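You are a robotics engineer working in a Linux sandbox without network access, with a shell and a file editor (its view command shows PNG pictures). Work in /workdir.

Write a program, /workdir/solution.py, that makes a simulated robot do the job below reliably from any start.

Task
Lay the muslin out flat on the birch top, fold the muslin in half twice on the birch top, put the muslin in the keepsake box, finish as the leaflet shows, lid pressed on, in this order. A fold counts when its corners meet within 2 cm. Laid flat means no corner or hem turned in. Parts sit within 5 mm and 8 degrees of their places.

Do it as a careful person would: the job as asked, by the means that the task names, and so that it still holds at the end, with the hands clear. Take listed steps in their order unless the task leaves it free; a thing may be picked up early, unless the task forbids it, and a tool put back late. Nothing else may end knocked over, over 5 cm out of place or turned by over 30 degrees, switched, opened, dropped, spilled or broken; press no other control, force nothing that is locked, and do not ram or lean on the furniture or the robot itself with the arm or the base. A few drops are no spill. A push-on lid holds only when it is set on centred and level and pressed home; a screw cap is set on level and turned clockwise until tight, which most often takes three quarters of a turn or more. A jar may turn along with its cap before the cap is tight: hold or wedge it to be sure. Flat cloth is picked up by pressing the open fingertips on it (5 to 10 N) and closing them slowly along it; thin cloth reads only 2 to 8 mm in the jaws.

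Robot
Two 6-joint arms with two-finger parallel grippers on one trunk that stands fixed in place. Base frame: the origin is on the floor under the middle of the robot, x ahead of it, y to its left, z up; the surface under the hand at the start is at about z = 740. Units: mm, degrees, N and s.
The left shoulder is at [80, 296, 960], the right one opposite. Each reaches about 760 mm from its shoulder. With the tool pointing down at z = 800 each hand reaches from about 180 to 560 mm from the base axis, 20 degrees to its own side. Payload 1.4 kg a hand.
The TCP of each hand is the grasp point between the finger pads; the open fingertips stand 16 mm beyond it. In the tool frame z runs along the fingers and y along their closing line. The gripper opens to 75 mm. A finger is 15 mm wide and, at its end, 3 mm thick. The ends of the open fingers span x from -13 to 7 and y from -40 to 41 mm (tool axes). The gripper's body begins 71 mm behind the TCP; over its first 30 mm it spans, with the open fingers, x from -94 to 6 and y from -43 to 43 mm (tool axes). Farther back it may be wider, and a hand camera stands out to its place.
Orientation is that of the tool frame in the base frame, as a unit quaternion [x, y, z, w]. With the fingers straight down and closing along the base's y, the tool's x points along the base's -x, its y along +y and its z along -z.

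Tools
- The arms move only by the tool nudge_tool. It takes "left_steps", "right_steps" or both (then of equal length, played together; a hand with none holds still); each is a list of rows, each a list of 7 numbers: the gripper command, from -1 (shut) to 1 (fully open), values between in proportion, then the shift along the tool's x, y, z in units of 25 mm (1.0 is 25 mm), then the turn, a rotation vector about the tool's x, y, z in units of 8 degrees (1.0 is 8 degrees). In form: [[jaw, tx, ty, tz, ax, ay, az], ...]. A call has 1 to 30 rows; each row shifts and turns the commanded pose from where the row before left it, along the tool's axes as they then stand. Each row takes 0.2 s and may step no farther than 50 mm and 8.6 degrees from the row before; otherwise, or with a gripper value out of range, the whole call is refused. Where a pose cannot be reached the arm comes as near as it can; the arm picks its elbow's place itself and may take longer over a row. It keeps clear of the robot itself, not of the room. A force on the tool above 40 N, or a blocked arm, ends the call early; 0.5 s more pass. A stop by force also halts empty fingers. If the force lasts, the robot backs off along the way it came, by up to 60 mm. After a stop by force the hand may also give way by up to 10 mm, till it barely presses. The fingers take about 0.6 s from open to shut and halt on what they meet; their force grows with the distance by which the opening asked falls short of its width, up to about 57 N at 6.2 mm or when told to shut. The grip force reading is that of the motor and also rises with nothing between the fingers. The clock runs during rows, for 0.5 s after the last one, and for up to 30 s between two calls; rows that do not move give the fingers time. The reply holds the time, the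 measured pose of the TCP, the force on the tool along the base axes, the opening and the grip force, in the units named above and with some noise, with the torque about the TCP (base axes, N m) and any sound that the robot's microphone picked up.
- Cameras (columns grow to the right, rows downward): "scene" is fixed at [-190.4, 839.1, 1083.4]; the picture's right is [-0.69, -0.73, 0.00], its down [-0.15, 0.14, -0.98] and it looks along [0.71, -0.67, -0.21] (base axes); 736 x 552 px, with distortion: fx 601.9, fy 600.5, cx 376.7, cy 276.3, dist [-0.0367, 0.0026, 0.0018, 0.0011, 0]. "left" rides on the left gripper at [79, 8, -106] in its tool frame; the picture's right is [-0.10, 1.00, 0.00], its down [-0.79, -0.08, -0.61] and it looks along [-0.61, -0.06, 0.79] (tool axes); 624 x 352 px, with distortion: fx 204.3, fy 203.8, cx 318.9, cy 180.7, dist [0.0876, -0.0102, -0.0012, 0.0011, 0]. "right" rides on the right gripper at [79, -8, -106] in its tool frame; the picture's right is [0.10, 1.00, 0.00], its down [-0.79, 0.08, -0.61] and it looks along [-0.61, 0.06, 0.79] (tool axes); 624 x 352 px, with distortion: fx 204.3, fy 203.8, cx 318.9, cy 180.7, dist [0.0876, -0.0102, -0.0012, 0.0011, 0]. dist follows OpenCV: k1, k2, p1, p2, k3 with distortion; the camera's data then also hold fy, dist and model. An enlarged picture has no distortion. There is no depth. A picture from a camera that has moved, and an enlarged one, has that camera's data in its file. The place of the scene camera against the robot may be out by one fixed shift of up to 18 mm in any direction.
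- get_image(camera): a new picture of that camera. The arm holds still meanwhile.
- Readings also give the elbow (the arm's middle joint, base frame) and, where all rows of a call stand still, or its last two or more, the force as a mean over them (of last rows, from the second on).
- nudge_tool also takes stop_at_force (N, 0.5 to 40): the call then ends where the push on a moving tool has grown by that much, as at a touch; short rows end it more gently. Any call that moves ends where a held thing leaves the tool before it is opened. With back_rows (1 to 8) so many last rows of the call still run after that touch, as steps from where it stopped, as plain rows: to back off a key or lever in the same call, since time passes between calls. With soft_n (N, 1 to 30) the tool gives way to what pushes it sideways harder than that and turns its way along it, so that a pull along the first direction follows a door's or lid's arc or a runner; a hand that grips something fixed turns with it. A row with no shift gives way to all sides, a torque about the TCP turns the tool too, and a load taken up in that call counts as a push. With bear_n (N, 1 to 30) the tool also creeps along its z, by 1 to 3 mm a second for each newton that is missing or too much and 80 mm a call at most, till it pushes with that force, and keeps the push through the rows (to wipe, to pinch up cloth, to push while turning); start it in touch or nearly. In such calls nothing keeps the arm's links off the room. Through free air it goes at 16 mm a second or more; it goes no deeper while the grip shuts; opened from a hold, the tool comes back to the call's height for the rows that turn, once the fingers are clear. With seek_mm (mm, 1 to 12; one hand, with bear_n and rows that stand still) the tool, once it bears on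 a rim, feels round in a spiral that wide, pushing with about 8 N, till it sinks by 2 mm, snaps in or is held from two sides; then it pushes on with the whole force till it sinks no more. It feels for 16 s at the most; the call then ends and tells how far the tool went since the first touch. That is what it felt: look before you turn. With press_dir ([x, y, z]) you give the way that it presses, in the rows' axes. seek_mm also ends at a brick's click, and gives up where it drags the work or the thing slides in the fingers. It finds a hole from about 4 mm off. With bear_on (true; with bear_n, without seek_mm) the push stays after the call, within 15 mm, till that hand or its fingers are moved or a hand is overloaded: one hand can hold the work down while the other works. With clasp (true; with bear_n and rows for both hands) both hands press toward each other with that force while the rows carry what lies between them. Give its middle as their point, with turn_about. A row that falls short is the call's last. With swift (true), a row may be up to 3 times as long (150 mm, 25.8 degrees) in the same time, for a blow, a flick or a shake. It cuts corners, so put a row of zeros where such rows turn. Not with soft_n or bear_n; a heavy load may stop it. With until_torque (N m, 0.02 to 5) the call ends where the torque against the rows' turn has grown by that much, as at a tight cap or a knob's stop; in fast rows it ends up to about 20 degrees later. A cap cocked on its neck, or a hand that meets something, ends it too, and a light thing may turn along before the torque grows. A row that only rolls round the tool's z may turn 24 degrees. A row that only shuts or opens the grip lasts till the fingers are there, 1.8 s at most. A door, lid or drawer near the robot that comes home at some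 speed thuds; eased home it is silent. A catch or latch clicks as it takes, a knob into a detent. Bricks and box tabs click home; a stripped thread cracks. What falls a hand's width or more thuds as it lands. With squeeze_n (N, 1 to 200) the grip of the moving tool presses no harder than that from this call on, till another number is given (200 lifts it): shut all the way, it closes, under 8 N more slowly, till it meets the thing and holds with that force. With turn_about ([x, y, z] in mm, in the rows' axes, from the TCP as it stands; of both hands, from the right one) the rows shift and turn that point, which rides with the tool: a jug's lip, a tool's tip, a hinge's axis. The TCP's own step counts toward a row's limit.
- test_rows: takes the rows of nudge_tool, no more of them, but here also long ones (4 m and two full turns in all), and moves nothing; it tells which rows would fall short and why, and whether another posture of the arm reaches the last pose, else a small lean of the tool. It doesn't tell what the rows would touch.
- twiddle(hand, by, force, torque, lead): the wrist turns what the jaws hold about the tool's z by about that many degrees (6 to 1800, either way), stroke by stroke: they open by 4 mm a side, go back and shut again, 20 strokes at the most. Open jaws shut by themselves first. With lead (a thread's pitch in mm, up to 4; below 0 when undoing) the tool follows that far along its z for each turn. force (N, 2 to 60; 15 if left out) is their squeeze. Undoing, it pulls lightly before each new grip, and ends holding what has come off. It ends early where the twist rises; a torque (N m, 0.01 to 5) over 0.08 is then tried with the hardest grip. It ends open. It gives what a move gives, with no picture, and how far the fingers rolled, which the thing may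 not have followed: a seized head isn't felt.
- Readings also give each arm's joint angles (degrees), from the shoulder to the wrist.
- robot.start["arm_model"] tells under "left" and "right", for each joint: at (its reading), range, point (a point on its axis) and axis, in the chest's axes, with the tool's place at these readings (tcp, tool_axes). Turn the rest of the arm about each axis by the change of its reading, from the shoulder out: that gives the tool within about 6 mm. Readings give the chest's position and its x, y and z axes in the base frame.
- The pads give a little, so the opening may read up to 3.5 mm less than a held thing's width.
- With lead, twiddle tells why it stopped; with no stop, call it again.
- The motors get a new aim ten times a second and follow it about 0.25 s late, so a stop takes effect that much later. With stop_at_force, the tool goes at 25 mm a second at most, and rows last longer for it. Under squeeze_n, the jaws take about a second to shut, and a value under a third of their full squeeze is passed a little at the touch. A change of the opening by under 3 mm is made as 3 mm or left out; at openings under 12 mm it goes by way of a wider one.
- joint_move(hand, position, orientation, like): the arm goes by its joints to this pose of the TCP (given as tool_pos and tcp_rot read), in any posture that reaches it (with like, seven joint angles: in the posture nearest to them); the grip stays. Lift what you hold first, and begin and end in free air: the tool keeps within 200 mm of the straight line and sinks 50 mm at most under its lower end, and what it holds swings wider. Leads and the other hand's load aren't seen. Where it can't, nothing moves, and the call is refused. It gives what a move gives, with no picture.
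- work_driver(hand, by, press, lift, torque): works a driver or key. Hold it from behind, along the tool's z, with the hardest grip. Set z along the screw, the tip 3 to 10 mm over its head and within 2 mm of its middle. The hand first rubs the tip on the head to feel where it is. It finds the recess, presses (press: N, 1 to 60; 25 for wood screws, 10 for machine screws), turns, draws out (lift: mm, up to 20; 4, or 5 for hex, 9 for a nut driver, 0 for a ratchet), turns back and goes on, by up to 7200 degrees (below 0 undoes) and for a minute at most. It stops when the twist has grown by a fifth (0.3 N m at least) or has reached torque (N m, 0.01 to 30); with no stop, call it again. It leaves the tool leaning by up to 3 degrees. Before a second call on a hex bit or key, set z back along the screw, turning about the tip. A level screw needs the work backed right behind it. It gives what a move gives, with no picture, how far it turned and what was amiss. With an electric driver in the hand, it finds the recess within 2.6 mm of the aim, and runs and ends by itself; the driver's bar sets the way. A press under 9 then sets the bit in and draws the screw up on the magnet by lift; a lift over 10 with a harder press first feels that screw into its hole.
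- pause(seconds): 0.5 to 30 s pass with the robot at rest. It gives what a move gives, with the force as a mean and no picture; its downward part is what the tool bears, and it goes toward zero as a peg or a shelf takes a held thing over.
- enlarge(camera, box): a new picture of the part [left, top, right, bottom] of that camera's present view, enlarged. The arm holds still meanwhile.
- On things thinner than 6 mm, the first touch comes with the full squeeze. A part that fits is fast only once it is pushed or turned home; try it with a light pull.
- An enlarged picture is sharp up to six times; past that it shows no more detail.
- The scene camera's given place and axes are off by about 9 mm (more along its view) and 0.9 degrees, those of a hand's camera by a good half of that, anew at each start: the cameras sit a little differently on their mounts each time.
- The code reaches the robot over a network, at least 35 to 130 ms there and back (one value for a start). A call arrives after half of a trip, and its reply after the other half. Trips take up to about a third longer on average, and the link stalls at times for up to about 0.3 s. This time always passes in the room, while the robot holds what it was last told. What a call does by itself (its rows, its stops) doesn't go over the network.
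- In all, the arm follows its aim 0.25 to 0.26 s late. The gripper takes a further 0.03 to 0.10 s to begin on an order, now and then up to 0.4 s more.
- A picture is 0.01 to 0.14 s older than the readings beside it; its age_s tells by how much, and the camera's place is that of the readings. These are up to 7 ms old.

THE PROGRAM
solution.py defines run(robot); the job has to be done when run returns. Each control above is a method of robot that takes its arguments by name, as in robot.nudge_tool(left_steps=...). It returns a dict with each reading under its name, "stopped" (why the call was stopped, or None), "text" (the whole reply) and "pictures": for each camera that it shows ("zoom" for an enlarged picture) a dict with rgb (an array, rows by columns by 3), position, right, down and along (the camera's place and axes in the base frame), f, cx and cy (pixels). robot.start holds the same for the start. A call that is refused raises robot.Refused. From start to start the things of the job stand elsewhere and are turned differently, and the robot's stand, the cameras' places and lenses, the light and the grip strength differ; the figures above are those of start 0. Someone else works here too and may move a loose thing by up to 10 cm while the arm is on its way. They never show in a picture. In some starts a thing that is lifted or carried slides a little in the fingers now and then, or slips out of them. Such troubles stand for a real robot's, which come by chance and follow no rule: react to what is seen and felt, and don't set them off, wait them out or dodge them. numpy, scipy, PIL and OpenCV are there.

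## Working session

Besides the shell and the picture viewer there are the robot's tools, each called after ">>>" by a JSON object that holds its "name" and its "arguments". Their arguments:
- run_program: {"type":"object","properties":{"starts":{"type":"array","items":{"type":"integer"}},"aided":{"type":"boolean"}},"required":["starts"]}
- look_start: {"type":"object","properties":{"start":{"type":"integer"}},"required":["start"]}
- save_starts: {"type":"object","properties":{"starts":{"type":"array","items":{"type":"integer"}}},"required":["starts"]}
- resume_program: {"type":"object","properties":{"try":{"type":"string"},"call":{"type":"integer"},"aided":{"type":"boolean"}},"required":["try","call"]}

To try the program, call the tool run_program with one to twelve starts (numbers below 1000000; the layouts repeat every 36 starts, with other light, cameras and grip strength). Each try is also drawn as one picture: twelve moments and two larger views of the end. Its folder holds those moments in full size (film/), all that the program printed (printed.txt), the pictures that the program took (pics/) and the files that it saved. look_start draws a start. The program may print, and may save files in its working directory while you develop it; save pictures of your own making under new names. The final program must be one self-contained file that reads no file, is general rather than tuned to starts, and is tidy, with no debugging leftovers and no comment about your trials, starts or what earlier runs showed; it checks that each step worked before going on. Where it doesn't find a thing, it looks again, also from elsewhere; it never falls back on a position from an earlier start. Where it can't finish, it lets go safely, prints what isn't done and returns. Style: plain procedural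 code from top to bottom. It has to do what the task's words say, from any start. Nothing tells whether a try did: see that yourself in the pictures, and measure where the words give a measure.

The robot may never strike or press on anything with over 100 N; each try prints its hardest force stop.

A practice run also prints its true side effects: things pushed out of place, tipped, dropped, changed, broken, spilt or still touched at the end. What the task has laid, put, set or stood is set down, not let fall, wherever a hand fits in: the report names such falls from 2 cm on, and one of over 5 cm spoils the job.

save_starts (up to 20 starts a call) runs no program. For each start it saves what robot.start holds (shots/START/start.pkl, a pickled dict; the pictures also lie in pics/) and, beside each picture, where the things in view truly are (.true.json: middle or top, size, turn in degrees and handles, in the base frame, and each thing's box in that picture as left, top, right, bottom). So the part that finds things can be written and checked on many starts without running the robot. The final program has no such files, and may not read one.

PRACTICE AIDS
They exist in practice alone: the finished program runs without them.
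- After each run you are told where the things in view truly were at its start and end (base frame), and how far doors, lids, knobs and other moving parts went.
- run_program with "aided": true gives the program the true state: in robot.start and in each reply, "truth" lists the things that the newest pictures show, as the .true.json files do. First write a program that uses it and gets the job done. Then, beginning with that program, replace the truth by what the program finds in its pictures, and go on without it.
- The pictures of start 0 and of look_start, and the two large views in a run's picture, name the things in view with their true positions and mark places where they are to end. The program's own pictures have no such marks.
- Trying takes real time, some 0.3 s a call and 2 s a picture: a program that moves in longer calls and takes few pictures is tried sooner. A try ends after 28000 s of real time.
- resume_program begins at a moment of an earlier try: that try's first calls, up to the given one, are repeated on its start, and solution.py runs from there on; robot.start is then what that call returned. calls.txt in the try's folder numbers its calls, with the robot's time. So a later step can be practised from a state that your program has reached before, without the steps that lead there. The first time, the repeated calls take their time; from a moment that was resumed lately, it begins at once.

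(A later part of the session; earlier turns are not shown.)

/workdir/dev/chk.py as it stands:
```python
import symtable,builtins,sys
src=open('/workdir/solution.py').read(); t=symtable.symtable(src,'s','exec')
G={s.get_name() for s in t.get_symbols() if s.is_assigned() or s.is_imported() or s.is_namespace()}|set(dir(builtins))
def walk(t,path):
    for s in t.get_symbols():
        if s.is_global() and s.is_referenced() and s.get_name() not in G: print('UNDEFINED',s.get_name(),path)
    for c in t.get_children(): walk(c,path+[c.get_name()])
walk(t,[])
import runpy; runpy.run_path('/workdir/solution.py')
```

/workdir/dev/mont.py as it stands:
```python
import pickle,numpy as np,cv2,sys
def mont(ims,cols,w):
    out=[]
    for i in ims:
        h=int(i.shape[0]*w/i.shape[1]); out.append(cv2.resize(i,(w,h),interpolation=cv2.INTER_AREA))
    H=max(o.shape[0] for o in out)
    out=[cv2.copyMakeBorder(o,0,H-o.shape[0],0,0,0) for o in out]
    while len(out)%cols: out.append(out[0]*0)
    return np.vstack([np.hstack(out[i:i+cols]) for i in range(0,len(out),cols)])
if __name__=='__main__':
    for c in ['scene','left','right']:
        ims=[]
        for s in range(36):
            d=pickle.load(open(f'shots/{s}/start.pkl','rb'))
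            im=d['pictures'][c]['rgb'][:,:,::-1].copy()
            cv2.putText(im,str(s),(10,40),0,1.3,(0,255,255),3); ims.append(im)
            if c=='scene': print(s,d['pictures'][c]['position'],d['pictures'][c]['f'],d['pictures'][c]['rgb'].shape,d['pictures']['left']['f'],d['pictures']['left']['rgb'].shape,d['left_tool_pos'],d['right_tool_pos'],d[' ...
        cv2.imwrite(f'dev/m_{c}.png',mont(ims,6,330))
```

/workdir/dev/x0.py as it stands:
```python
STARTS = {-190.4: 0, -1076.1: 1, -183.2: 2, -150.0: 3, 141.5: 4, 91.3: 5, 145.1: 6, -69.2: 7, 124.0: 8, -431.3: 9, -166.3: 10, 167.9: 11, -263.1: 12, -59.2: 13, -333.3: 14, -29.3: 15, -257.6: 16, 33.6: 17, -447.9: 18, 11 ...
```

```bash
cd /workdir; for s in 109 113; do echo "== $s"; grep -vE "^\[[0-9]+ t[0-9]+\]      " runs/131_start$s/out.txt | cut -c1-150 | head -130; done
```

```text
== 109
[32 t42]   fit_arms 0.15001940470648306
[36 t51]   recognise tray True err [-3.6 -4.3 -3.8] yaw 0.4 tilt 1/0
[40 t56]   recognise tin True err [-3.8 -5.3 -3. ] yaw -1.0 tilt 1/0
[44 t60]   recognise brick False 
[48 t65]   recognise brick True err [-4.2 -2.6 -2.3] yaw -0.3 tilt 2/0
[52 t70]   recognise lid True err [-4.5 -1.8 -0.3] yaw 0.6 tilt 1/0
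[52 t70]    plan right lid (array([ 340.5, -225.8,  788.2]), array([9., 0., 0.]), (27.5, 53.5)) err [-4.5 -1.8 -0.3] yaw 0.6 tilt 1/0
[54 t72]    plan right lid (array([ 341.9, -226.4,  788.2]), array([8., 0., 0.]), (27.5, 53.5)) err [-3.1 -2.4 -0.3] yaw 0.3 tilt 1/0
[66 t83]   take right lid True 26.5 [-0.  -0.3 42.1]
[85 t100]   set_down -> True ['right', 'lid']
[90 t105]   recognise box True err [-3.4  3.1  0.2] yaw -0.2 tilt 0/0
[111 t131]   recognise box True err [-2.   2.4  0. ] yaw -0.4 tilt 0/0
[112 t133]   slide_box -> None []
[112 t133] MARK lane
[117 t139] look 0 muslin (409,68,7) (444,-17,1) (557,-56,3) (523,100,2) 0.26 796.0 {}
[117 t139] MARK look0
[117 t139]    area 0.23 size [167.7 159.7] tips [([418, -3], 2.1), ([474, -28], 1.5), ([554, -52], 1.5), ([560, -30], 1.5), ([589, 13], 4.4), ([552, 1
[128 t168]   pinch True [(2.6, 55.3), (0.8, 0.0)] (array([536.,  97., 757.]), -128, 14) (array([417.,  55., 755.]), 18, 44)
[145 t184]   span 274 [(2.3, 54.8), (0.8, 0.1)]
[150 t194]   shake_out -> True [False]
[153 t196] look 1 muslin (452,175,1) (567,166,1) (473,286,6) (314,222,3) 0.38 775.0 {}
[153 t196] MARK look1
[153 t196]    area 0.36 size [300.4 132.5] tips [([542, 129], 3.8), ([578, 159], 3.8), ([472, 284], 0.5), ([295, 250], 1.5), ([283, 218], 2.2)]
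[164 t222]   pinch True [(2.3, 54.6), (2.1, 55.2)] (array([458., 265., 757.]), -114, 8) (array([294., 229., 757.]), 47, 26)
[169 t228]   span 183 [(2.3, 55.0), (2.1, 55.1)]
[174 t238]   shake_out -> True [False]
[177 t240] look 2 muslin (373,129,28) (420,113,1) (293,198,9) (325,6,1) 0.25 794.0 {}
[177 t240] MARK look2
[177 t240]    area 0.24 size [158.6 206.4] tips [([280, 11], 2.9), ([321, -16], 1.5), ([439, 91], 0.8), ([293, 192], 0.1)]
[187 t256]   pinch True [(2.3, 55.2), (2.3, 11.8)] (array([420., 114., 757.]), -136, 20) (array([307.,   8., 756.]), 40, 32)
[198 t268]   span 236 [(2.3, 55.0), (2.3, 12.5)]
[203 t278]   shake_out -> True [True]
[206 t280] look 3 muslin (502,120,1) (321,243,12) (360,111,1) (312,-44,32) 0.62 776.0 {}
[206 t280] MARK look3
[206 t280]    area 0.64 size [242.6 263.4] tips [([294, -46], 2.8), ([497, 118], 0.4), ([297, 247], 2.9), ([270, 223], 3.6)]
[217 t309]   pinch True [(1.8, 54.9), (3.4, 5.7)] (array([482., 111., 757.]), -124, 8) (array([311., -34., 757.]), 37, 8)
[222 t316]   span 241 [(1.8, 55.0), (1.8, 55.1)]
[227 t326]   shake_out -> True [False]
[230 t328] look 4 muslin (278,222,13) (524,178,1) (518,-59,2) (281,-17,1) 0.91 766.0 {}
[230 t328] MARK look4
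[230 t328]    area 0.95 size [273.3 273.8] gaps [10. 13. 21.  1.] off
[230 t328]    STATE 0:9,5,13(10) 3:10,30,1(13) 1:17,31,1(21) 2:-2,-3,2(1)
[250 t352]   unroll_hem -> None []
[253 t354] look 5 muslin (253,220,5) (502,166,1) (490,-70,2) (258,-21,1) 0.92 764.0 {}
[253 t354] MARK look5
[253 t354]    area 0.96 size [275.  274.4] gaps [ 7. 20. 21.  1.] off
[253 t354]    STATE 0:6,2,5(7) 3:23,32,1(20) 1:17,31,1(21) 2:-2,-3,2(1)
[267 t375]   uncurl -> None ['right', -1, np.float64(20.39239126820083)]
[270 t380] look 6 muslin (245,213,4) (492,161,1) (484,-76,2) (245,-28,1) 0.93 762.0 {}
[270 t380] MARK look6
[270 t380]    area 0.97 size [277.6 274. ] gaps [ 4. 30. 20.  1.] off
[270 t380]    STATE 0:3,1,4(4) 3:28,33,1(30) 1:17,30,1(20) 2:-3,-2,2(1)
[282 t399]   pinch True [(8.6, 34.1), (2.3, 9.3)] (array([499., 153., 757.]), -94, 8) (array([475., -57., 757.]), 82, 8)
[287 t405]   span 236 [(8.6, 34.3), (2.3, 9.7)]
[292 t415]   shake_out -> True []
[295 t417] look 7 muslin (550,223,8) (300,202,14) (284,-41,16) (526,-17,14) 0.95 756.0 {}
[295 t417] MARK look7
[295 t417]    area 0.97 size [274.5 276.5] gaps [21.  6.  4. 14.] off
[295 t417]    STATE 1:28,29,14(21) 2:7,3,16(6) 0:2,-1,8(4) 3:1,32,14(14)
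[309 t439]   uncurl -> None ['left', -1, np.float64(21.28317741933203)]
[312 t443] look 8 muslin (546,226,7) (274,232,7) (280,-39,16) (522,-16,16) 0.94 756.0 {}
[312 t443] MARK look8
[312 t443]    area 0.98 size [275.2 276.3] gaps [ 6.  6.  5. 14.] off
[312 t443]    STATE 1:5,3,7(6) 2:8,2,16(6) 0:1,-1,7(5) 3:3,31,16(14)
[323 t462]   pinch True [(2.1, 11.8), (2.1, 55.1)] (array([536., 208., 757.]), -92, 8) (array([518., -23., 757.]), 84, 20)
[327 t467]   span 244 [(2.1, 11.2), (2.1, 55.2)]
[332 t477]   shake_out -> True []
[335 t479] look 9 muslin (282,224,17) (546,210,1) (525,-61,1) (275,-17,1) 0.95 763.0 {}
[335 t479] MARK look9
[335 t479]    area 0.98 size [273.1 277.5] gaps [ 8. 13.  7.  5.] off
[335 t479]    STATE 0:11,3,17(8) 3:1,31,1(13) 1:-1,1,1(7) 2:-1,0,1(5)
[354 t503]   unroll_hem -> None []
[357 t505] look 10 muslin (257,229,9) (529,214,1) (511,-59,1) (261,-17,1) 0.96 759.0 {}
[357 t505] MARK look10
[357 t505]    area 1.00 size [277.8 277.8] gaps [ 4. 19.  7.  3.] off
[357 t505]    STATE 0:5,0,9(4) 3:10,29,1(19) 1:1,1,1(7) 2:-1,0,1(3)
[371 t527]   uncurl -> None ['right', -1, np.float64(18.938591333777033)]
[374 t531] look 11 muslin (251,221,9) (522,207,1) (502,-66,1) (253,-27,1) 0.96 758.0 {}
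[374 t531] MARK look11
[374 t531]    area 1.00 size [276.7 276.7] gaps [ 1. 22.  7.  4.] off
[374 t531]    STATE 0:3,0,9(1) 3:17,26,1(22) 1:0,1,1(7) 2:0,0,1(4)
[388 t553]   uncurl -> None ['right', -1, np.float64(22.2595118238406)]
[391 t557] look 12 muslin (245,216,9) (516,201,1) (494,-72,1) (246,-33,0) 0.96 757.0 {}
[391 t557] MARK look12
[391 t557]    area 1.00 size [276.2 277. ] gaps [ 3. 22.  7.  4.] off
[391 t557]    STATE 0:2,1,9(3) 3:18,24,0(22) 1:1,1,1(7) 2:1,-1,1(4)
[403 t582]   pinch True [(1.8, 54.9), (2.1, 9.8)] (array([504., 183., 757.]), -92, 8) (array([485., -55., 757.]), 84, 8)
[407 t587]   span 251 [(1.8, 55.4), (2.1, 9.8)]
[412 t598]   shake_out -> True []
[415 t600] look 13 muslin (534,232,1) (278,204,17) (281,-54,10) (533,-21,17) 0.95 757.0 {}
[415 t600] MARK look13
[415 t600]    area 0.98 size [270.8 278.6] gaps [13.  3.  2. 17.] off
[415 t600]    STATE 1:17,18,17(13) 2:2,2,10(3) 0:-3,-2,1(2) 3:6,20,17(17)
[449 t638]   unroll_hem -> None []
[452 t640] look 14 muslin (504,242,1) (233,208,5) (266,-58,5) (515,-11,17) 0.97 757.0 {}
[452 t640] MARK look14
[452 t640]    area 1.01 size [278.  277.4] gaps [ 6.  6.  1. 23.] off
[452 t640]    STATE 1:4,7,5(6) 2:6,-1,5(6) 0:-2,-3,1(1) 3:13,22,17(23)
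[466 t659]   uncurl -> None ['right', 1, np.float64(22.94656464451439)]
[469 t661] look 15 muslin (504,242,1) (233,208,5) (267,-59,5) (529,-19,5) 0.98 749.0 {}
[469 t661] MARK look15
[469 t661]    area 1.02 size [278.1 277.5] gaps [ 7.  6.  2. 11.] off
[469 t661]    STATE 1:6,7,5(7) 2:7,-2,5(6) 0:-3,0,1(2) 3:1,12,5(11)
[481 t682]   pinch True [(2.1, 6.8), (1.8, 54.5)] (array([496., 225., 757.]), -83, 8) (array([516., -13., 757.]), 93, 26)
[485 t688]   span 250 [(2.1, 6.9), (1.8, 55.1)]
[490 t698]   shake_out -> True []
[493 t700] look 16 muslin (287,221,13) (554,209,1) (541,-60,8) (277,-35,3) 0.97 753.0 {}
[493 t700] MARK look16
[493 t700]    area 1.00 size [273.1 278.4] gaps [ 4. 14.  5.  3.] off
[493 t700]    STATE 0:5,2,13(4) 3:5,19,3(14) 1:-2,4,1(5) 2:-1,1,8(3)
[525 t741]   unroll_hem -> None []
[528 t743] look 17 muslin (269,219,5) (537,188,1) (504,-81,7) (245,-40,5) 0.97 751.0 {}
[528 t743] MARK look17
[528 t743]    area 1.01 size [276.7 276.7] gaps [5. 9. 6. 4.] off
[528 t743]    STATE 0:7,0,5(5) 3:5,14,5(9) 1:-1,5,1(6) 2:2,-2,7(4)
[528 t743]   uncurl -> None ['right', -1, np.float64(9.455946617156277)]
[531 t745] look 18 muslin (269,219,5) (537,188,1) (504,-81,7) (245,-40,5) 0.97 751.0 {}
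[531 t745] MARK look18
[531 t745]    area 1.01 size [277.2 276.7] gaps [5. 9. 7. 3.] off
[531 t745]    STATE 0:7,0,5(5) 3:5,14,5(9) 1:0,5,1(7) 2:1,-2,7(3)
[531 t745] FLAT
[531 t745] MARK flat
[542 t763]   pinch True [(2.1, 10.5), (1.8, 55.0)] (array([398., 190., 757.]), -94, 8) (array([374., -50., 757.]), 82, 8)
[547 t772]   fold_once -> True
[550 t774] look 19 muslin (436,229,1) (442,224,1) (439,-47,14) (435,-29,9) 0.51 756.0 {}
[550 t774] MARK look19
[550 t774]    area 0.51 size [139.  278.2] gaps [2. 3. 7. 5.] off
[550 t774] MEET once [  8. 276. 258. 271. 253.  19.]
[550 t774]    creases 1 [139.  278.2]
[555 t783]   recognise box True err [-2.   2.5 -0.1] yaw -0.3 tilt 0/0
== 113
[32 t43]   fit_arms 0.11156927696979857
[36 t51]   recognise tray True err [-2.  -3.8 -2.2] yaw -0.3 tilt 0/0
[40 t56]   recognise tin True err [-2.3 -4.  -2.5] yaw -4.0 tilt 1/0
[44 t61]   recognise brick True err [-1.1 -3.9 -2.8] yaw 2.9 tilt 3/0
[48 t66]   recognise lid True err [-2.6 -0.9 -2. ] yaw -0.4 tilt 2/2
[48 t66]    plan right lid (array([ 386.4, -266.8,  786.5]), array([-1.,  0.,  0.]), (27.5, 53.5)) err [-2.6 -0.9 -2. ] yaw -0.4 tilt 2/2
[50 t68]    plan right lid (array([ 386.8, -267.3,  787. ]), array([-2.,  0.,  0.]), (27.5, 53.5)) err [-2.2 -1.4 -1.5] yaw -0.6 tilt 2/2
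[62 t79]   take right lid True 26.6 [-0.7 -1.2 42.8]
[83 t99]   set_down -> True ['right', 'lid']
[88 t104]   recognise box True err [-1.   1.2 -0. ] yaw -0.3 tilt 0/0
[109 t129]   recognise box True err [ 1.1  0.5 -0.1] yaw -0.1 tilt 0/0
[110 t131]   slide_box -> None []
[110 t131] MARK lane
[115 t136] look 0 muslin (408,-51,5) (457,-103,1) (556,-121,7) (508,37,1) 0.21 822.0 {}
[115 t136] MARK look0
[115 t136]    area 0.19 size [134.5 158.9] tips [([438, -110], 1.5), ([485, -126], 2.7), ([554, -115], 1.5), ([550, 20], 3.9), ([505, 32], 0.8), ([427
[128 t160]   pinch False [(44.6, 0.1), (44.6, 0.1)] (array([506.,  18., 756.]), -70, 38) (array([ 553., -100.,  757.]), 91, 26)
[128 t160]   shake_out -> False [False]
[131 t162] look 1 muslin (402,-36,4) (445,-106,1) (503,-145,3) (509,44,1) 0.21 797.0 {}
[131 t162] MARK look1
[131 t162]    area 0.19 size [116.3 185.1] tips [([422, -108], 1.5), ([456, -130], 2.8), ([499, -141], 1.5), ([550, -2], 4.0), ([512, 45], 1.1), ([476
[142 t176]   pinch True [(1.4, 30.0), (1.9, 49.9)] (array([500.,  28., 757.]), -92, 26) (array([ 484., -123.,  757.]), 84, 26)
[149 t185]   span 187 [(1.4, 29.5), (1.9, 50.0)]
[154 t194]   shake_out -> True [True]
[157 t197] look 2 muslin (460,-43,1) (303,-114,3) (318,-128,9) (309,100,1) 0.32 789.0 {}
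[157 t197] MARK look2
[157 t197]    area 0.32 size [169.3 223.9] tips [([317, -123], 1.0), ([457, -45], 0.0), ([381, 83], 2.8), ([311, 101], 0.0)]
[167 t215]   pinch True [(1.8, 7.9), (1.9, 5.0)] (array([329.,  92., 757.]), -43, 20) (array([444., -39., 757.]), 133, 20)
[175 t224]   span 230 [(1.8, 8.1), (1.9, 5.2)]
[176 t224]   !! nudge_tool ['stopped in row 14 (left hand): the held thing left the tool; the commanded pose is now the measured one'] ['lay', 'glide'
[179 t235]   shake_out -> True [False]
[182 t237] look 3 muslin (296,-131,1) (551,-128,2) (619,17,1) (493,-133,1) 0.39 777.0 {}
[182 t237] MARK look3
[182 t237]    area 0.38 size [347.6 132.4] tips [([298, -130], 0.4), ([544, -135], 2.4), ([562, -105], 3.3), ([618, 16], 1.1), ([320, -61], 3.1)]
[194 t258]   pinch True [(1.9, 8.3), (2.2, 6.6)] (array([609.,  12., 755.]), -69, 44) (array([ 545., -119.,  757.]), 62, 14)
[201 t267]   span 187 [(1.9, 8.4), (2.2, 6.7)]
[206 t276]   shake_out -> True [False]
[209 t278] look 4 muslin (538,-147,1) (291,-121,17) (282,86,8) (543,106,1) 0.8 769.0 {}
[209 t278] MARK look4
[209 t278]    area 0.83 size [277.3 251.2] tips [([292, -122], 3.3), ([535, -146], 0.2), ([542, 103], 0.6), ([281, 83], 0.7)]
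[220 t302]   pinch True [(1.8, 8.1), (1.8, 50.7)] (array([538.,  86., 757.]), -90, 14) (array([ 532., -127.,  757.]), 86, 8)
[225 t309]   span 234 [(1.8, 8.1), (1.8, 50.4)]
[230 t318]   shake_out -> True [False]
[233 t320] look 5 muslin (284,-141,1) (529,-128,1) (560,113,5) (300,112,8) 0.93 758.0 {}
[233 t320] MARK look5
[233 t320]    area 0.96 size [271.9 269.6] gaps [ 9.  0.  7. 16.] off
[233 t320]    STATE 3:7,10,8(9) 0:-4,2,1(0) 2:5,2,5(7) 1:22,23,1(16)
[244 t333]   uncurl -> None ['right', 1, np.float64(16.066747269619526)]
[247 t336] look 6 muslin (283,-141,1) (527,-130,1) (560,113,5) (300,112,8) 0.95 759.0 {}
[247 t336] MARK look6
[247 t336]    area 0.97 size [271.4 272.2] gaps [10.  3.  6. 20.] off
[247 t336]    STATE 3:8,10,8(10) 0:-5,3,1(3) 2:4,2,5(6) 1:25,25,1(20)
[259 t356]   pinch True [(2.2, 10.4), (2.1, 8.8)] (array([556., 104., 757.]), -91, 26) (array([ 545., -121.,  757.]), 85, 14)
[263 t362]   span 235 [(2.2, 10.7), (2.1, 8.5)]
[268 t372]   shake_out -> True []
[271 t374] look 7 muslin (542,-167,1) (289,-142,18) (296,119,14) (553,98,1) 0.96 758.0 {}
[271 t374] MARK look7
[271 t374]    area 0.99 size [273.1 274.6] gaps [ 1. 18.  6.  4.] off
[271 t374]    STATE 2:2,-2,14(1) 1:20,13,18(18) 3:3,5,1(6) 0:0,2,1(4)
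[292 t399]   unroll_hem -> None []
[295 t401] look 8 muslin (526,-173,1) (256,-150,11) (280,122,7) (548,91,1) 0.98 751.0 {}
[295 t401] MARK look8
[295 t401]    area 1.01 size [277.7 274.1] gaps [2. 1. 7. 4.] off
[295 t401]    STATE 2:2,-2,7(2) 1:-2,1,11(1) 3:4,5,1(7) 0:2,1,1(4)
[295 t401] FLAT
[295 t401] MARK flat
[306 t421]   pinch True [(2.2, 9.8), (2.2, 5.2)] (array([414.,  91., 757.]), -93, 8) (array([ 394., -146.,  757.]), 83, 8)
[311 t430]   fold_once -> True
[314 t432] look 9 muslin (427,-154,7) (449,-142,1) (441,132,2) (445,112,1) 0.53 753.0 {}
[314 t432] MARK look9
[314 t432]    area 0.52 size [139.5 285. ] gaps [6. 1. 4. 9.] off
[314 t432] MEET once [ 26. 286. 267. 274. 254.  20.]
[314 t432]    creases 349 [139.5 285. ]
[317 t434] look 10 muslin (427,-154,7) (449,-142,1) (441,132,2) (445,112,1) 0.53 753.0 {}
[317 t434] MARK look10
[317 t434]    area 0.52 size [138. 285.] gaps [ 5.  1.  4. 10.] off
[328 t451]   pinch True [(2.2, 13.3), (3.5, 20.5)] (array([418., 111., 757.]), -87, 8) (array([ 419., -128.,  757.]), 89, 8)
[333 t457]   span 255 [(2.2, 13.0), (3.5, 21.0)]
[338 t467]   shake_out -> True [True]
[341 t469] look 11 muslin (319,-142,38) (329,-144,5) (504,7,1) (329,111,3) 0.52 778.0 {}
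[341 t469] MARK look11
[341 t469]    area 0.53 size [210.9 275.2] tips [([297, -150], 1.9), ([385, -149], 0.7), ([501, 7], 0.3), ([307, 119], 1.7)]
[352 t490]   pinch True [(1.9, 5.9), (2.7, 5.4)] (array([471.,  12., 757.]), -124, 8) (array([ 364., -130.,  757.]), 52, 26)
[362 t501]   span 249 [(1.9, 5.7), (1.9, 50.1)]
[367 t511]   shake_out -> True [False]
[370 t513] look 12 muslin (362,-217,13) (292,-152,10) (323,110,12) (450,12,1) 0.57 768.0 {}
[370 t513] MARK look12
[370 t513]    area 0.58 size [185.4 322.9] tips [([282, -151], 1.5), ([298, -176], 4.4), ([362, -228], 1.5), ([476, 27], 2.1), ([308, 104], 0.8)]
[381 t536]   pinch True [(2.2, 18.3), (2.2, 5.5)] (array([464.,  14., 757.]), -112, 8) (array([ 366., -207.,  757.]), 79, 8)
[387 t544]   span 264 [(2.2, 18.1), (2.2, 5.9)]
[392 t554]   shake_out -> True [False]
[395 t556] look 13 muslin (287,-138,3) (502,-98,1) (496,168,2) (313,106,14) 0.84 762.0 {}
[395 t556] MARK look13
[395 t556]    area 0.87 size [249.2 282. ] tips [([288, -135], 1.5), ([526, -98], 1.2), ([507, 165], 0.2), ([296, 136], 2.9)]
[416 t586]   unroll_hem -> None []
[419 t588] look 14 muslin (278,-140,1) (487,-90,1) (484,178,2) (233,122,9) 0.88 755.0 {}
[419 t588] MARK look14
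[419 t588]    area 0.91 size [262.2 275.8] gaps [ 4.  5. -4.  4.] off
[419 t588]    STATE 3:-1,8,9(4) 0:0,-1,1(5) 2:-5,-3,2(-4) 1:26,7,1(4)
[430 t606]   pinch True [(2.2, 6.3), (2.2, 5.3)] (array([483., 157., 757.]), -82, 8) (array([505., -77., 757.]), 94, 8)
[434 t612]   span 248 [(2.2, 5.8), (2.2, 6.0)]
[439 t622]   shake_out -> True []
[442 t624] look 15 muslin (495,-154,1) (321,-136,3) (301,132,12) (488,110,5) 0.78 767.0 {}
[442 t624] MARK look15
[442 t624]    area 0.80 size [232.5 274.7] tips [([298, -132], 2.4), ([496, -151], 1.2), ([512, 115], 0.7), ([289, 124], 1.5)]
[462 t653]   unroll_hem -> None []
[465 t655] look 16 muslin (509,-156,2) (289,-118,11) (270,134,13) (481,107,4) 0.86 758.0 {}
[465 t655] MARK look16
[465 t655]    area 0.90 size [259.6 276.1] gaps [-1. 18.  5.  2.] off
[465 t655]    STATE 2:-4,-1,13(-1) 1:39,20,11(18) 3:26,12,4(5) 0:-5,4,2(2)
[479 t677]   uncurl -> None ['right', -1, np.float64(17.546773306495428)]
[482 t682] look 17 muslin (508,-163,6) (242,-135,16) (267,132,13) (476,102,5) 0.91 757.0 {}
[482 t682] MARK look17
[482 t682]    area 0.94 size [274.9 276.1] gaps [-1. 10.  5.  4.] off
[482 t682]    STATE 2:-5,1,13(-1) 1:10,3,16(10) 3:24,12,5(5) 0:-1,2,6(4)
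[493 t706]   pinch True [(2.2, 10.2), (2.2, 5.3)] (array([493.,  97., 757.]), -87, 8) (array([ 500., -146.,  757.]), 89, 8)
[497 t712]   span 251 [(2.2, 9.4), (2.2, 5.3)]
[502 t721]   shake_out -> True []
[505 t723] look 18 muslin (287,-141,4) (556,-107,1) (483,152,1) (322,108,11) 0.91 760.0 {}
[505 t723] MARK look18
[505 t723]    area 0.93 size [270.4 276.2] gaps [17.  5.  5. 11.] off
[505 t723]    STATE 3:45,29,11(17) 0:2,1,4(5) 2:22,4,1(5) 1:8,2,1(11)
[526 t748]   unroll_hem -> None []
[529 t750] look 19 muslin (274,-138,1) (540,-105,1) (483,159,1) (245,128,9) 0.95 754.0 {}
[529 t750] MARK look19
[529 t750]    area 0.98 size [273.4 276. ] gaps [ 4.  5.  3. 10.] off
[529 t750]    STATE 3:-2,7,9(4) 0:2,-1,1(5) 2:15,2,1(3) 1:7,2,1(10)
[529 t750] FLAT
[529 t750] MARK flat
[540 t769]   pinch True [(2.1, 8.8), (2.2, 7.2)] (array([374., 132., 757.]), -80, 8) (array([ 407., -105.,  757.]), 96, 8)
```

```bash
cd /workdir; for s in 109 113 119 120 142; do echo "== $s"; awk '/FLAT/{f=1} f' runs/131_start$s/out.txt | grep -E "FLAT|MEET|creases|overhang|drag_m|fold_|retrieve|swing|stow|!!|truth" | cut -c1-170 | head -50; done
```

```text
== 109
[531 t745] FLAT
[547 t772]   fold_once -> True
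[550 t774] MEET once [  8. 276. 258. 271. 253.  19.]
[550 t774]    creases 1 [139.  278.2]
[584 t830]   drag_muslin -> True []
[588 t835] MEET watch [  7. 277. 260. 273. 256.  18.]
[604 t853]   drag_muslin -> True []
[608 t858] MEET watch [ 10. 273. 256. 271. 254.  18.]
[622 t876]   drag_muslin -> True []
[626 t880] MEET watch [  9. 274. 256. 270. 252.  19.]
[640 t898]   drag_muslin -> True []
[644 t902] MEET watch [ 16. 260. 242. 264. 247.  18.]
[652 t915]   take_overhang -> True 1.8
[652 t915] overhang muslin (336,558,-24) (328,561,16) (424,313,14) (415,328,8) 0.47 761.0 {}
[652 t915] MEET overhang [ 41. 263. 245. 266. 249.  18.]
[662 t932] MEET watch [184. 188. 172.  15.  16.  19.]
[662 t932]    creases 5107 [164.7 217. ]
[662 t932]   fold_again -> (array([164.7, 217. ]), array([ 2.,  7.,  5., -3.]), 'creases', np.int64(5107))
[662 t932] MEET twice [184. 188. 172.  15.  16.  19.]
[692 t980]   retrieve_muslin -> None []
[786 t1123] FLAT
[801 t1150]   fold_once -> True
[804 t1152] MEET once [266. 270.   7.   7. 263. 267.]
[804 t1152]    creases 12 [141.1 279.3]
[840 t1208]   drag_muslin -> True []
[844 t1213] MEET watch [270. 270.   6.  10. 267. 267.]
[856 t1228]   drag_muslin -> True []
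[860 t1233] MEET watch [271. 263.   7.  14. 266. 259.]
[868 t1246]   take_overhang -> True 7.0
[868 t1246] overhang muslin (427,314,9) (332,567,17) (332,569,2) (420,316,8) 0.49 761.0 {}
[868 t1246] MEET overhang [270. 272.   7.  15. 266. 268.]
[878 t1262] MEET watch [12. 18.  6. 18. 15. 23.]
[878 t1262]    creases 1104 [143.3 142.3]
[878 t1262]   fold_again -> (array([143.3, 142.3]), array([2., 9., 2., 4.]), 'creases', np.int64(1104))
[878 t1262] MEET twice [12. 18.  6. 18. 15. 23.]
[878 t1262]    creases 1104 [143.3 142.3]
[908 t1307]   retrieve_muslin -> None []
== 113
[295 t401] FLAT
[311 t430]   fold_once -> True
[314 t432] MEET once [ 26. 286. 267. 274. 254.  20.]
[314 t432]    creases 349 [139.5 285. ]
[529 t750] FLAT
[545 t778]   fold_once -> True
[548 t780] MEET once [  6. 275. 268. 273. 266.   7.]
[548 t780]    creases 0 [138.1 278.2]
[584 t838]   drag_muslin -> True []
[588 t842] MEET watch [  5. 272. 266. 270. 264.   7.]
[598 t862]   take_overhang -> True 2.4
[598 t862] overhang muslin (422,210,4) (425,214,4) (347,467,23) (341,463,-1) 0.46 768.0 {}
[598 t862] MEET overhang [  5. 268. 266. 265. 263.  25.]
[609 t879] MEET watch [ 4. 17. 41. 18. 39. 37.]
[609 t879]    creases 4096 [145.6 140.1]
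[609 t879]   fold_again -> (array([145.6, 140.1]), array([ 2.,  0.,  4., -3.]), 'creases', np.int64(4096))
[609 t879] MEET twice [ 4. 17. 41. 18. 39. 37.]
[609 t879]    creases 4096 [145.6 140.1]
[640 t930]   retrieve_muslin -> None []
[847 t1238]   !! nudge_tool ['right hand out of reach, approached as far as the arm can: row 2 (row 2: the arm would meet the other arm; short by 4.0 mm and 0.0 degrees)'
== 119
[238 t294] FLAT
[268 t344]   fold_once -> True
[271 t346] MEET once [278. 273.  23.   8. 273. 267.]
[271 t346]    creases 719 [138. 279.]
[517 t674] FLAT
[533 t701]   fold_once -> True
[536 t703] MEET once [276. 272.   4.   7. 277. 273.]
[536 t703]    creases 496 [134.  278.8]
[634 t826] FLAT
[649 t853]   fold_once -> True
[652 t855] MEET once [278. 287.  18.  11. 266. 276.]
== 120
[384 t512] FLAT
[400 t540]   fold_once -> True
[403 t542] MEET once [ 18. 273. 270. 255. 252.  16.]
[403 t542]    creases 267 [138.2 278.5]
[803 t1100] FLAT
[819 t1129]   fold_once -> True
[822 t1131] MEET once [ 14. 276. 272. 262. 258.   5.]
[822 t1131]    creases 97 [138.2 280.2]
[856 t1185]   drag_muslin -> True []
[860 t1190] MEET watch [ 14. 279. 275. 266. 261.   6.]
[875 t1207]   drag_muslin -> True []
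[879 t1212] MEET watch [ 14. 279. 274. 265. 260.   5.]
[894 t1229]   drag_muslin -> True []
[898 t1234] MEET watch [ 14. 278. 273. 264. 259.   5.]
[913 t1251]   drag_muslin -> True []
[917 t1256] MEET watch [ 14. 273. 268. 259. 254.   6.]
[933 t1275]   drag_muslin -> True []
[937 t1280] MEET watch [ 14. 260. 256. 246. 242.   6.]
[949 t1296]   take_overhang -> False 30.0
[949 t1296] overhang muslin (410,290,5) (405,303,4) (338,540,4) (340,536,1) 0.46 765.0 {}
[949 t1296] MEET overhang [ 14. 260. 256. 246. 242.   5.]
[953 t1303] MEET watch [ 14. 260. 256. 246. 242.   5.]
[967 t1319]   drag_muslin -> True []
[971 t1324] MEET watch [ 14. 261. 257. 247. 243.   6.]
[985 t1340]   drag_muslin -> True []
[989 t1345] MEET watch [ 14. 274. 269. 260. 255.   7.]
[1005 t1363]   drag_muslin -> True []
[1009 t1368] MEET watch [ 14. 279. 272. 265. 258.   8.]
[1023 t1384]   drag_muslin -> True []
[1027 t1389] MEET watch [ 14. 278. 272. 264. 258.   8.]
[1037 t1404]   take_overhang -> True 1.8
[1037 t1404] overhang muslin (415,296,5) (410,309,4) (327,556,11) (327,551,4) 0.47 766.0 {}
[1037 t1404] MEET overhang [ 14. 275. 270. 261. 256.   9.]
[1049 t1422] MEET watch [16. 26. 35. 26. 31. 10.]
[1049 t1422]    creases 685 [144.9 141.3]
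[1049 t1422]   fold_again -> (array([144.9, 141.3]), array([1., 8., 4., 0.]), 'creases', np.int64(685))
[1049 t1422] MEET twice [16. 26. 35. 26. 31. 10.]
[1049 t1422]    creases 685 [144.9 141.3]
[1100 t1491]   drag_muslin -> True [34]
[1104 t1498] MEET watch [17.  9. 25. 13. 19. 18.]
== 142
[361 t471] FLAT
[376 t493]   fold_once -> True
[379 t495] MEET once [260. 270.   5.  11. 257. 267.]
[379 t495]    creases 352 [136.5 277.5]
[837 t1123]   !! nudge_tool ["right hand out of reach, approached as far as the arm can: row 2 (row 2: the arm would meet the robot's body; short by 11.0 mm and 3.0 degre
[839 t1124]   !! nudge_tool ["right hand out of reach, approached as far as the arm can: row 1 (row 1: the arm would meet the robot's body; short by 9.0 mm and 5.0 degree
[841 t1126]   !! nudge_tool ["right hand out of reach, approached as far as the arm can: row 1 (row 1: the arm would meet the robot's body; short by 11.0 mm and 0.0 degre
[861 t1148] FLAT
[876 t1174]   fold_once -> True
[879 t1176] MEET once [262. 272.  12.  11. 251. 261.]
[879 t1176]    creases 47 [137.7 279. ]
[885 t1187]   drag_muslin -> False []
[914 t1231]   drag_muslin -> True []
[918 t1236] MEET watch [263. 272.  14.  10. 250. 259.]
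[928 t1250]   take_overhang -> True 2.1
[928 t1250] overhang muslin (241,563,8) (341,323,4) (345,315,9) (240,553,2) 0.5 760.0 {}
[928 t1250] MEET overhang [260. 269.  12.  10. 251. 260.]
[938 t1266] MEET watch [17.  7. 14. 12. 17. 17.]
[938 t1266]    creases 24 [144.6 139.5]
[938 t1266]   fold_again -> (array([144.6, 139.5]), array([0., 3., 3., 5.]), 'creases', np.int64(24))
[938 t1266] MEET twice [17.  7. 14. 12. 17. 17.]
[938 t1266]    creases 24 [144.6 139.5]
[986 t1331]   !! nudge_tool ["left hand out of reach, approached as far as the arm can: row 2 (row 2: the arm would meet the robot's body; short by 4.0 mm and 2.0 degrees
[991 t1338]   drag_muslin -> True [34]
[995 t1344] MEET watch [17.  7. 15. 15. 14. 19.]
[1017 t1378]   drag_muslin -> True []
[1021 t1383] MEET watch [18. 16. 19. 14. 21. 29.]
[1033 t1396]   drag_muslin -> True []
[1037 t1401] MEET watch [18. 17. 19. 14. 21. 31.]
[1048 t1416]   take_overhang -> True 2.4
[1048 t1416] overhang muslin (202,561,24) (199,548,13) (198,556,19) (203,529,19) 0.25 764.0 {}
[1048 t1416] MEET overhang [17.  8. 32. 10. 20. 27.]
[1054 t1428]   stow_muslin -> True [np.float64(20.59851256581004)]
[1062 t1438]   stowed -> True
[1062 t1438] MEET stowed [ 17.  14. 175.  19. 159. 176.]
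[1062 t1438] MARK stowed
```

```bash
cd /workdir; for s in 122 141; do echo "== $s"; grep -B4 -A28 FLAT runs/131_start$s/out.txt | cut -c1-190; done; cat dev/mk.sh; ls runs/131_start122 runs/131_start122/pics | head -30
```

```text
== 122
[206 t258] look 4 muslin (276,253,5) (264,-15,12) (523,-37,11) (540,227,18) 0.97 758.0 {}
[206 t258] MARK look4
[206 t258]    area 0.99 size [272.2 277.3] gaps [5. 5. 7. 3.] off
[206 t258]    STATE 0:-2,7,5(5) 1:1,1,12(5) 3:6,7,18(7) 2:6,-1,11(3)
[206 t258] FLAT
[206 t258] MARK flat
[216 t277]   pinch True [(1.8, 58.3), (2.2, 11.6)] (array([412., 230., 757.]), -92, 8) (array([397., -10., 757.]), 84, 8)
[221 t286]   fold_once -> True
[224 t288] look 5 muslin (442,259,1) (444,-14,1) (439,-15,18) (437,250,19) 0.52 759.0 {}
[224 t288] MARK look5
[224 t288]    area 0.51 size [137.  279.2] gaps [3. 4. 5. 3.] off
[224 t288] MEET once [273. 275.  21.  18. 265. 265.]
[224 t288]    creases 4 [137.  279.2]
[229 t296]   recognise box True err [-0.9  0.7 -0.5] yaw -0.8 tilt 0/0
[230 t298]   slide_box -> None []
[256 t340]   drag_muslin -> True []
[260 t345] watch muslin (345,558,0) (415,293,1) (411,292,19) (342,548,20) 0.5 760.0 {}
[260 t345] MEET watch [274. 275.  23.  18. 266. 265.]
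[276 t363]   drag_muslin -> True []
[280 t368] watch muslin (339,562,-8) (420,303,1) (415,302,19) (333,555,18) 0.49 759.0 {}
[280 t368] MEET watch [272. 272.  28.  19. 267. 266.]
[288 t380]   take_overhang -> True 2.1
[288 t380] overhang muslin (342,560,11) (420,303,1) (415,302,19) (342,547,25) 0.48 765.0 {}
[288 t380] MEET overhang [269. 268.  19.  19. 257. 256.]
[298 t396] watch muslin (421,313,25) (422,304,1) (423,303,5) (415,307,4) 0.26 765.0 {}
[298 t396] MEET watch [26. 22. 23.  4.  8.  9.]
[298 t396]    creases 0 [144.3 137.3]
[298 t396]   fold_again -> (array([144.3, 137.3]), array([2., 4., 2., 2.]), 'creases', np.int64(0))
[298 t396] MEET twice [26. 22. 23.  4.  8.  9.]
[298 t396] MARK twice
[298 t396] ERR twice [[3, 6, 16], [1, -3, -8], [1, -4, -4], [-5, 2, -5]]
[298 t396]    creases 0 [144.3 137.3]
[302 t401]   recognise box True err [-1.   0.6 -0.5] yaw -0.8 tilt 0/0
== 141
[222 t316] look 5 muslin (266,254,10) (534,246,1) (536,-8,1) (266,-19,1) 0.96 755.0 {}
[222 t316] MARK look5
[222 t316]    area 0.99 size [276. 276.] gaps [7. 1. 6. 5.] off
[222 t316]    STATE 0:7,2,10(7) 3:-2,0,1(1) 1:-4,3,1(6) 2:-6,13,1(5)
[222 t316] FLAT
[222 t316] MARK flat
[232 t339]   pinch True [(2.1, 10.5), (1.8, 51.1)] (array([395., 236., 757.]), -87, 8) (array([399.,  -3., 757.]), 89, 8)
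[237 t348]   fold_once -> True
[240 t350] look 6 muslin (427,255,1) (428,243,2) (431,-16,3) (430,-20,2) 0.52 754.0 {}
[240 t350] MARK look6
[240 t350]    area 0.51 size [136.6 279.3] gaps [3. 3. 5. 4.] off
[240 t350] MEET once [ 12. 271. 275. 259. 263.   4.]
[240 t350]    creases 0 [136.6 279.3]
[245 t359]   recognise box True err [ 1.5  1.  -0.1] yaw -0.2 tilt 0/0
[246 t361]   slide_box -> None []
[246 t361]   drag_muslin -> False []
[246 t361]   drag_muslin -> False []
[274 t405]   drag_muslin -> True []
[278 t411] watch muslin (290,541,1) (279,544,2) (314,285,4) (314,281,3) 0.5 755.0 {}
[278 t411] MEET watch [ 11. 257. 261. 261. 265.   4.]
[278 t411]   drag_muslin -> False []
[278 t411]   drag_muslin -> False []
[292 t429]   drag_muslin -> True []
[296 t434] watch muslin (245,564,-2) (237,559,-2) (339,317,3) (339,313,2) 0.5 754.0 {}
[296 t434] MEET watch [  9. 264. 268. 263. 266.   4.]
[305 t448]   take_overhang -> True 1.8
[305 t448] overhang muslin (232,560,0) (235,557,13) (339,317,3) (339,313,2) 0.48 756.0 {}
[305 t448] MEET overhang [ 14. 266. 269. 262. 265.   4.]
[314 t464] watch muslin (330,321,26) (332,318,18) (339,316,2) (340,313,1) 0.26 766.0 {}
[314 t464] MEET watch [ 9. 26. 28. 18. 19.  3.]
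[314 t464]    creases 117 [143.4 138.6]
[314 t464]   fold_again -> (array([143.4, 138.6]), array([2., 2., 3., 5.]), 'creases', np.int64(117))
[314 t464] MEET twice [ 9. 26. 28. 18. 19.  3.]
cd /workdir; cat src/p[1-8]*.py > dev/sol.py; F=""; for n in "$@"; do F="$F dev/$n.py"; done; cat dev/sol.py dev/dbg.py dev/x0.py $F > solution.py; python3 dev/chk.py; date
runs/131_start122:
calls.txt
film
film.png
log.pkl
out.txt
pics
printed.txt
solution.py

runs/131_start122/pics:
000_left.json
000_left.png
000_right.json
000_right.png
000_scene.json
000_scene.png
005_left.json
005_left.png
007_left.json
007_left.png
009_left.json
009_left.png
012_left.json
012_left.png
014_left.json
014_left.png
017_left.json
017_left.png
019_left.json
```

```bash
cd /workdir; cat dev/off.py; cat dev/x0.py | head -60; for s in 122 141 120; do echo == $s; awk '/MEET twice/{f=1} f' runs/131_start$s/out.txt | grep -E "watch muslin|overhang muslin|MEET (watch|overh|stow)|stowed" | head -14; done; ls -l --time-style=full-iso runs/131_start109/pics | awk 'NR%60==2{print $7,$9}'
```

```text
import sys,pickle,json,glob; sys.path.insert(0,'/workdir/dev')
import sol
from sol import *
from mont import mont
np.set_printoptions(precision=1,suppress=True,linewidth=220)
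def truth(s):
    T={}
    for c in ['scene','left','right']:
        for t in json.load(open(f'/workdir/shots/{s%36}/pics/000_{c}.true.json'))['things']: T.setdefault(t['name'],t)
    return T
def load(run):
    L=pickle.load(open(run+'/log.pkl','rb')); ERROR.update({h:np.r_[e,0,0,0][:15] for h,e in L['error'].items()}); THINGS.update(L['things'])
    for v in L['views']: v['rgb']=cv2.imdecode(v['png'],1)*v['gain']
    return L['views']
def bgr(v): return np.clip(v['rgb'][:,:,::-1]*135,0,255).astype(np.uint8).copy()
def top(v,mid=(440,50),size=(400,400),z=743,step=1):
    u=project(v,ground(mid,size,z,step)).astype(np.float32); return cv2.remap(bgr(v),u[...,0],u[...,1],cv2.INTER_LINEAR)[::-1,::-1].copy()
def label(im,t): cv2.putText(im,str(t),(4,16),0,.55,(0,255,255),2); return im
def runs(n): return sorted(glob.glob(f'/workdir/runs/{int(n):03d}_start*'),key=lambda r:int(r.split('start')[-1]))
def sno(r): return int(r.split('start')[-1])
def load10(r):
    V=load(r); e,t=pickle.load(open(r+'/cal.pkl','rb')); ERROR.update(e); THINGS.update(t); return V
STARTS = {-190.4: 0, -1076.1: 1, -183.2: 2, -150.0: 3, 141.5: 4, 91.3: 5, 145.1: 6, -69.2: 7, 124.0: 8, -431.3: 9, -166.3: 10, 167.9: 11, -263.1: 12, -59.2: 13, -333.3: 14, -29.3: 15, -257.6: 16, 33.6: 17, -447.9: 18, 11.2: 19, -254.6: 20, -1.5: 21, -322.0: 22, 37.2: 23, -107.8: 24, -93.2: 25, -201.4: 26, -19.9: 27, -260.4: 28, 120.2: 29, 113.9: 30, 21.8: 31, 89.6: 32, -731.4: 33, 38.0: 34, -196.0: 35}
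== 122
[352 t472] watch muslin (295,376,15) (301,383,1) (300,385,6) (295,380,5) 0.26 757.0 {}
[352 t472] MEET watch [17. 14. 11.  5.  8.  7.]
[378 t512] watch muslin (254,543,-7) (274,530,-28) (267,544,-19) (260,539,-20) 0.26 753.0 {}
[378 t512] MEET watch [32. 18. 15. 18. 18.  9.]
[391 t528] overhang muslin (255,536,29) (273,520,10) (266,539,27) (258,537,28) 0.26 769.0 {}
[391 t528] MEET overhang [31. 12.  3. 26. 29.  8.]
[405 t551]   stowed -> True
[405 t551] MEET stowed [21. 17.  6. 22. 19. 14.]
[405 t551] MARK stowed
== 141
[372 t552] watch muslin (270,395,16) (281,397,8) (283,403,1) (285,401,1) 0.26 758.0 {}
[372 t552] MEET watch [14. 21. 22.  9.  9.  3.]
[400 t594] watch muslin (173,553,-3) (184,555,-9) (189,554,-23) (191,554,-23) 0.26 757.0 {}
[400 t594] MEET watch [13. 26. 27. 15. 16.  2.]
[412 t610] overhang muslin (174,548,20) (185,550,18) (187,555,20) (188,550,16) 0.24 760.0 {}
[412 t610] MEET overhang [11. 15. 15.  6.  4.  6.]
[426 t634]   stowed -> True
[426 t634] MEET stowed [12. 31. 39. 20. 27. 11.]
[426 t634] MARK stowed
== 120
[1104 t1498] watch muslin (275,384,3) (280,368,2) (280,379,8) (278,367,21) 0.26 761.0 {}
[1104 t1498] MEET watch [17.  9. 25. 13. 19. 18.]
00:00:00.000000000 000_left.json
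00:00:00.000000000 1053_left.json
00:00:00.000000000 377_right.json
00:00:00.000000000 698_left.json
00:00:00.000000000 930_left.json
```

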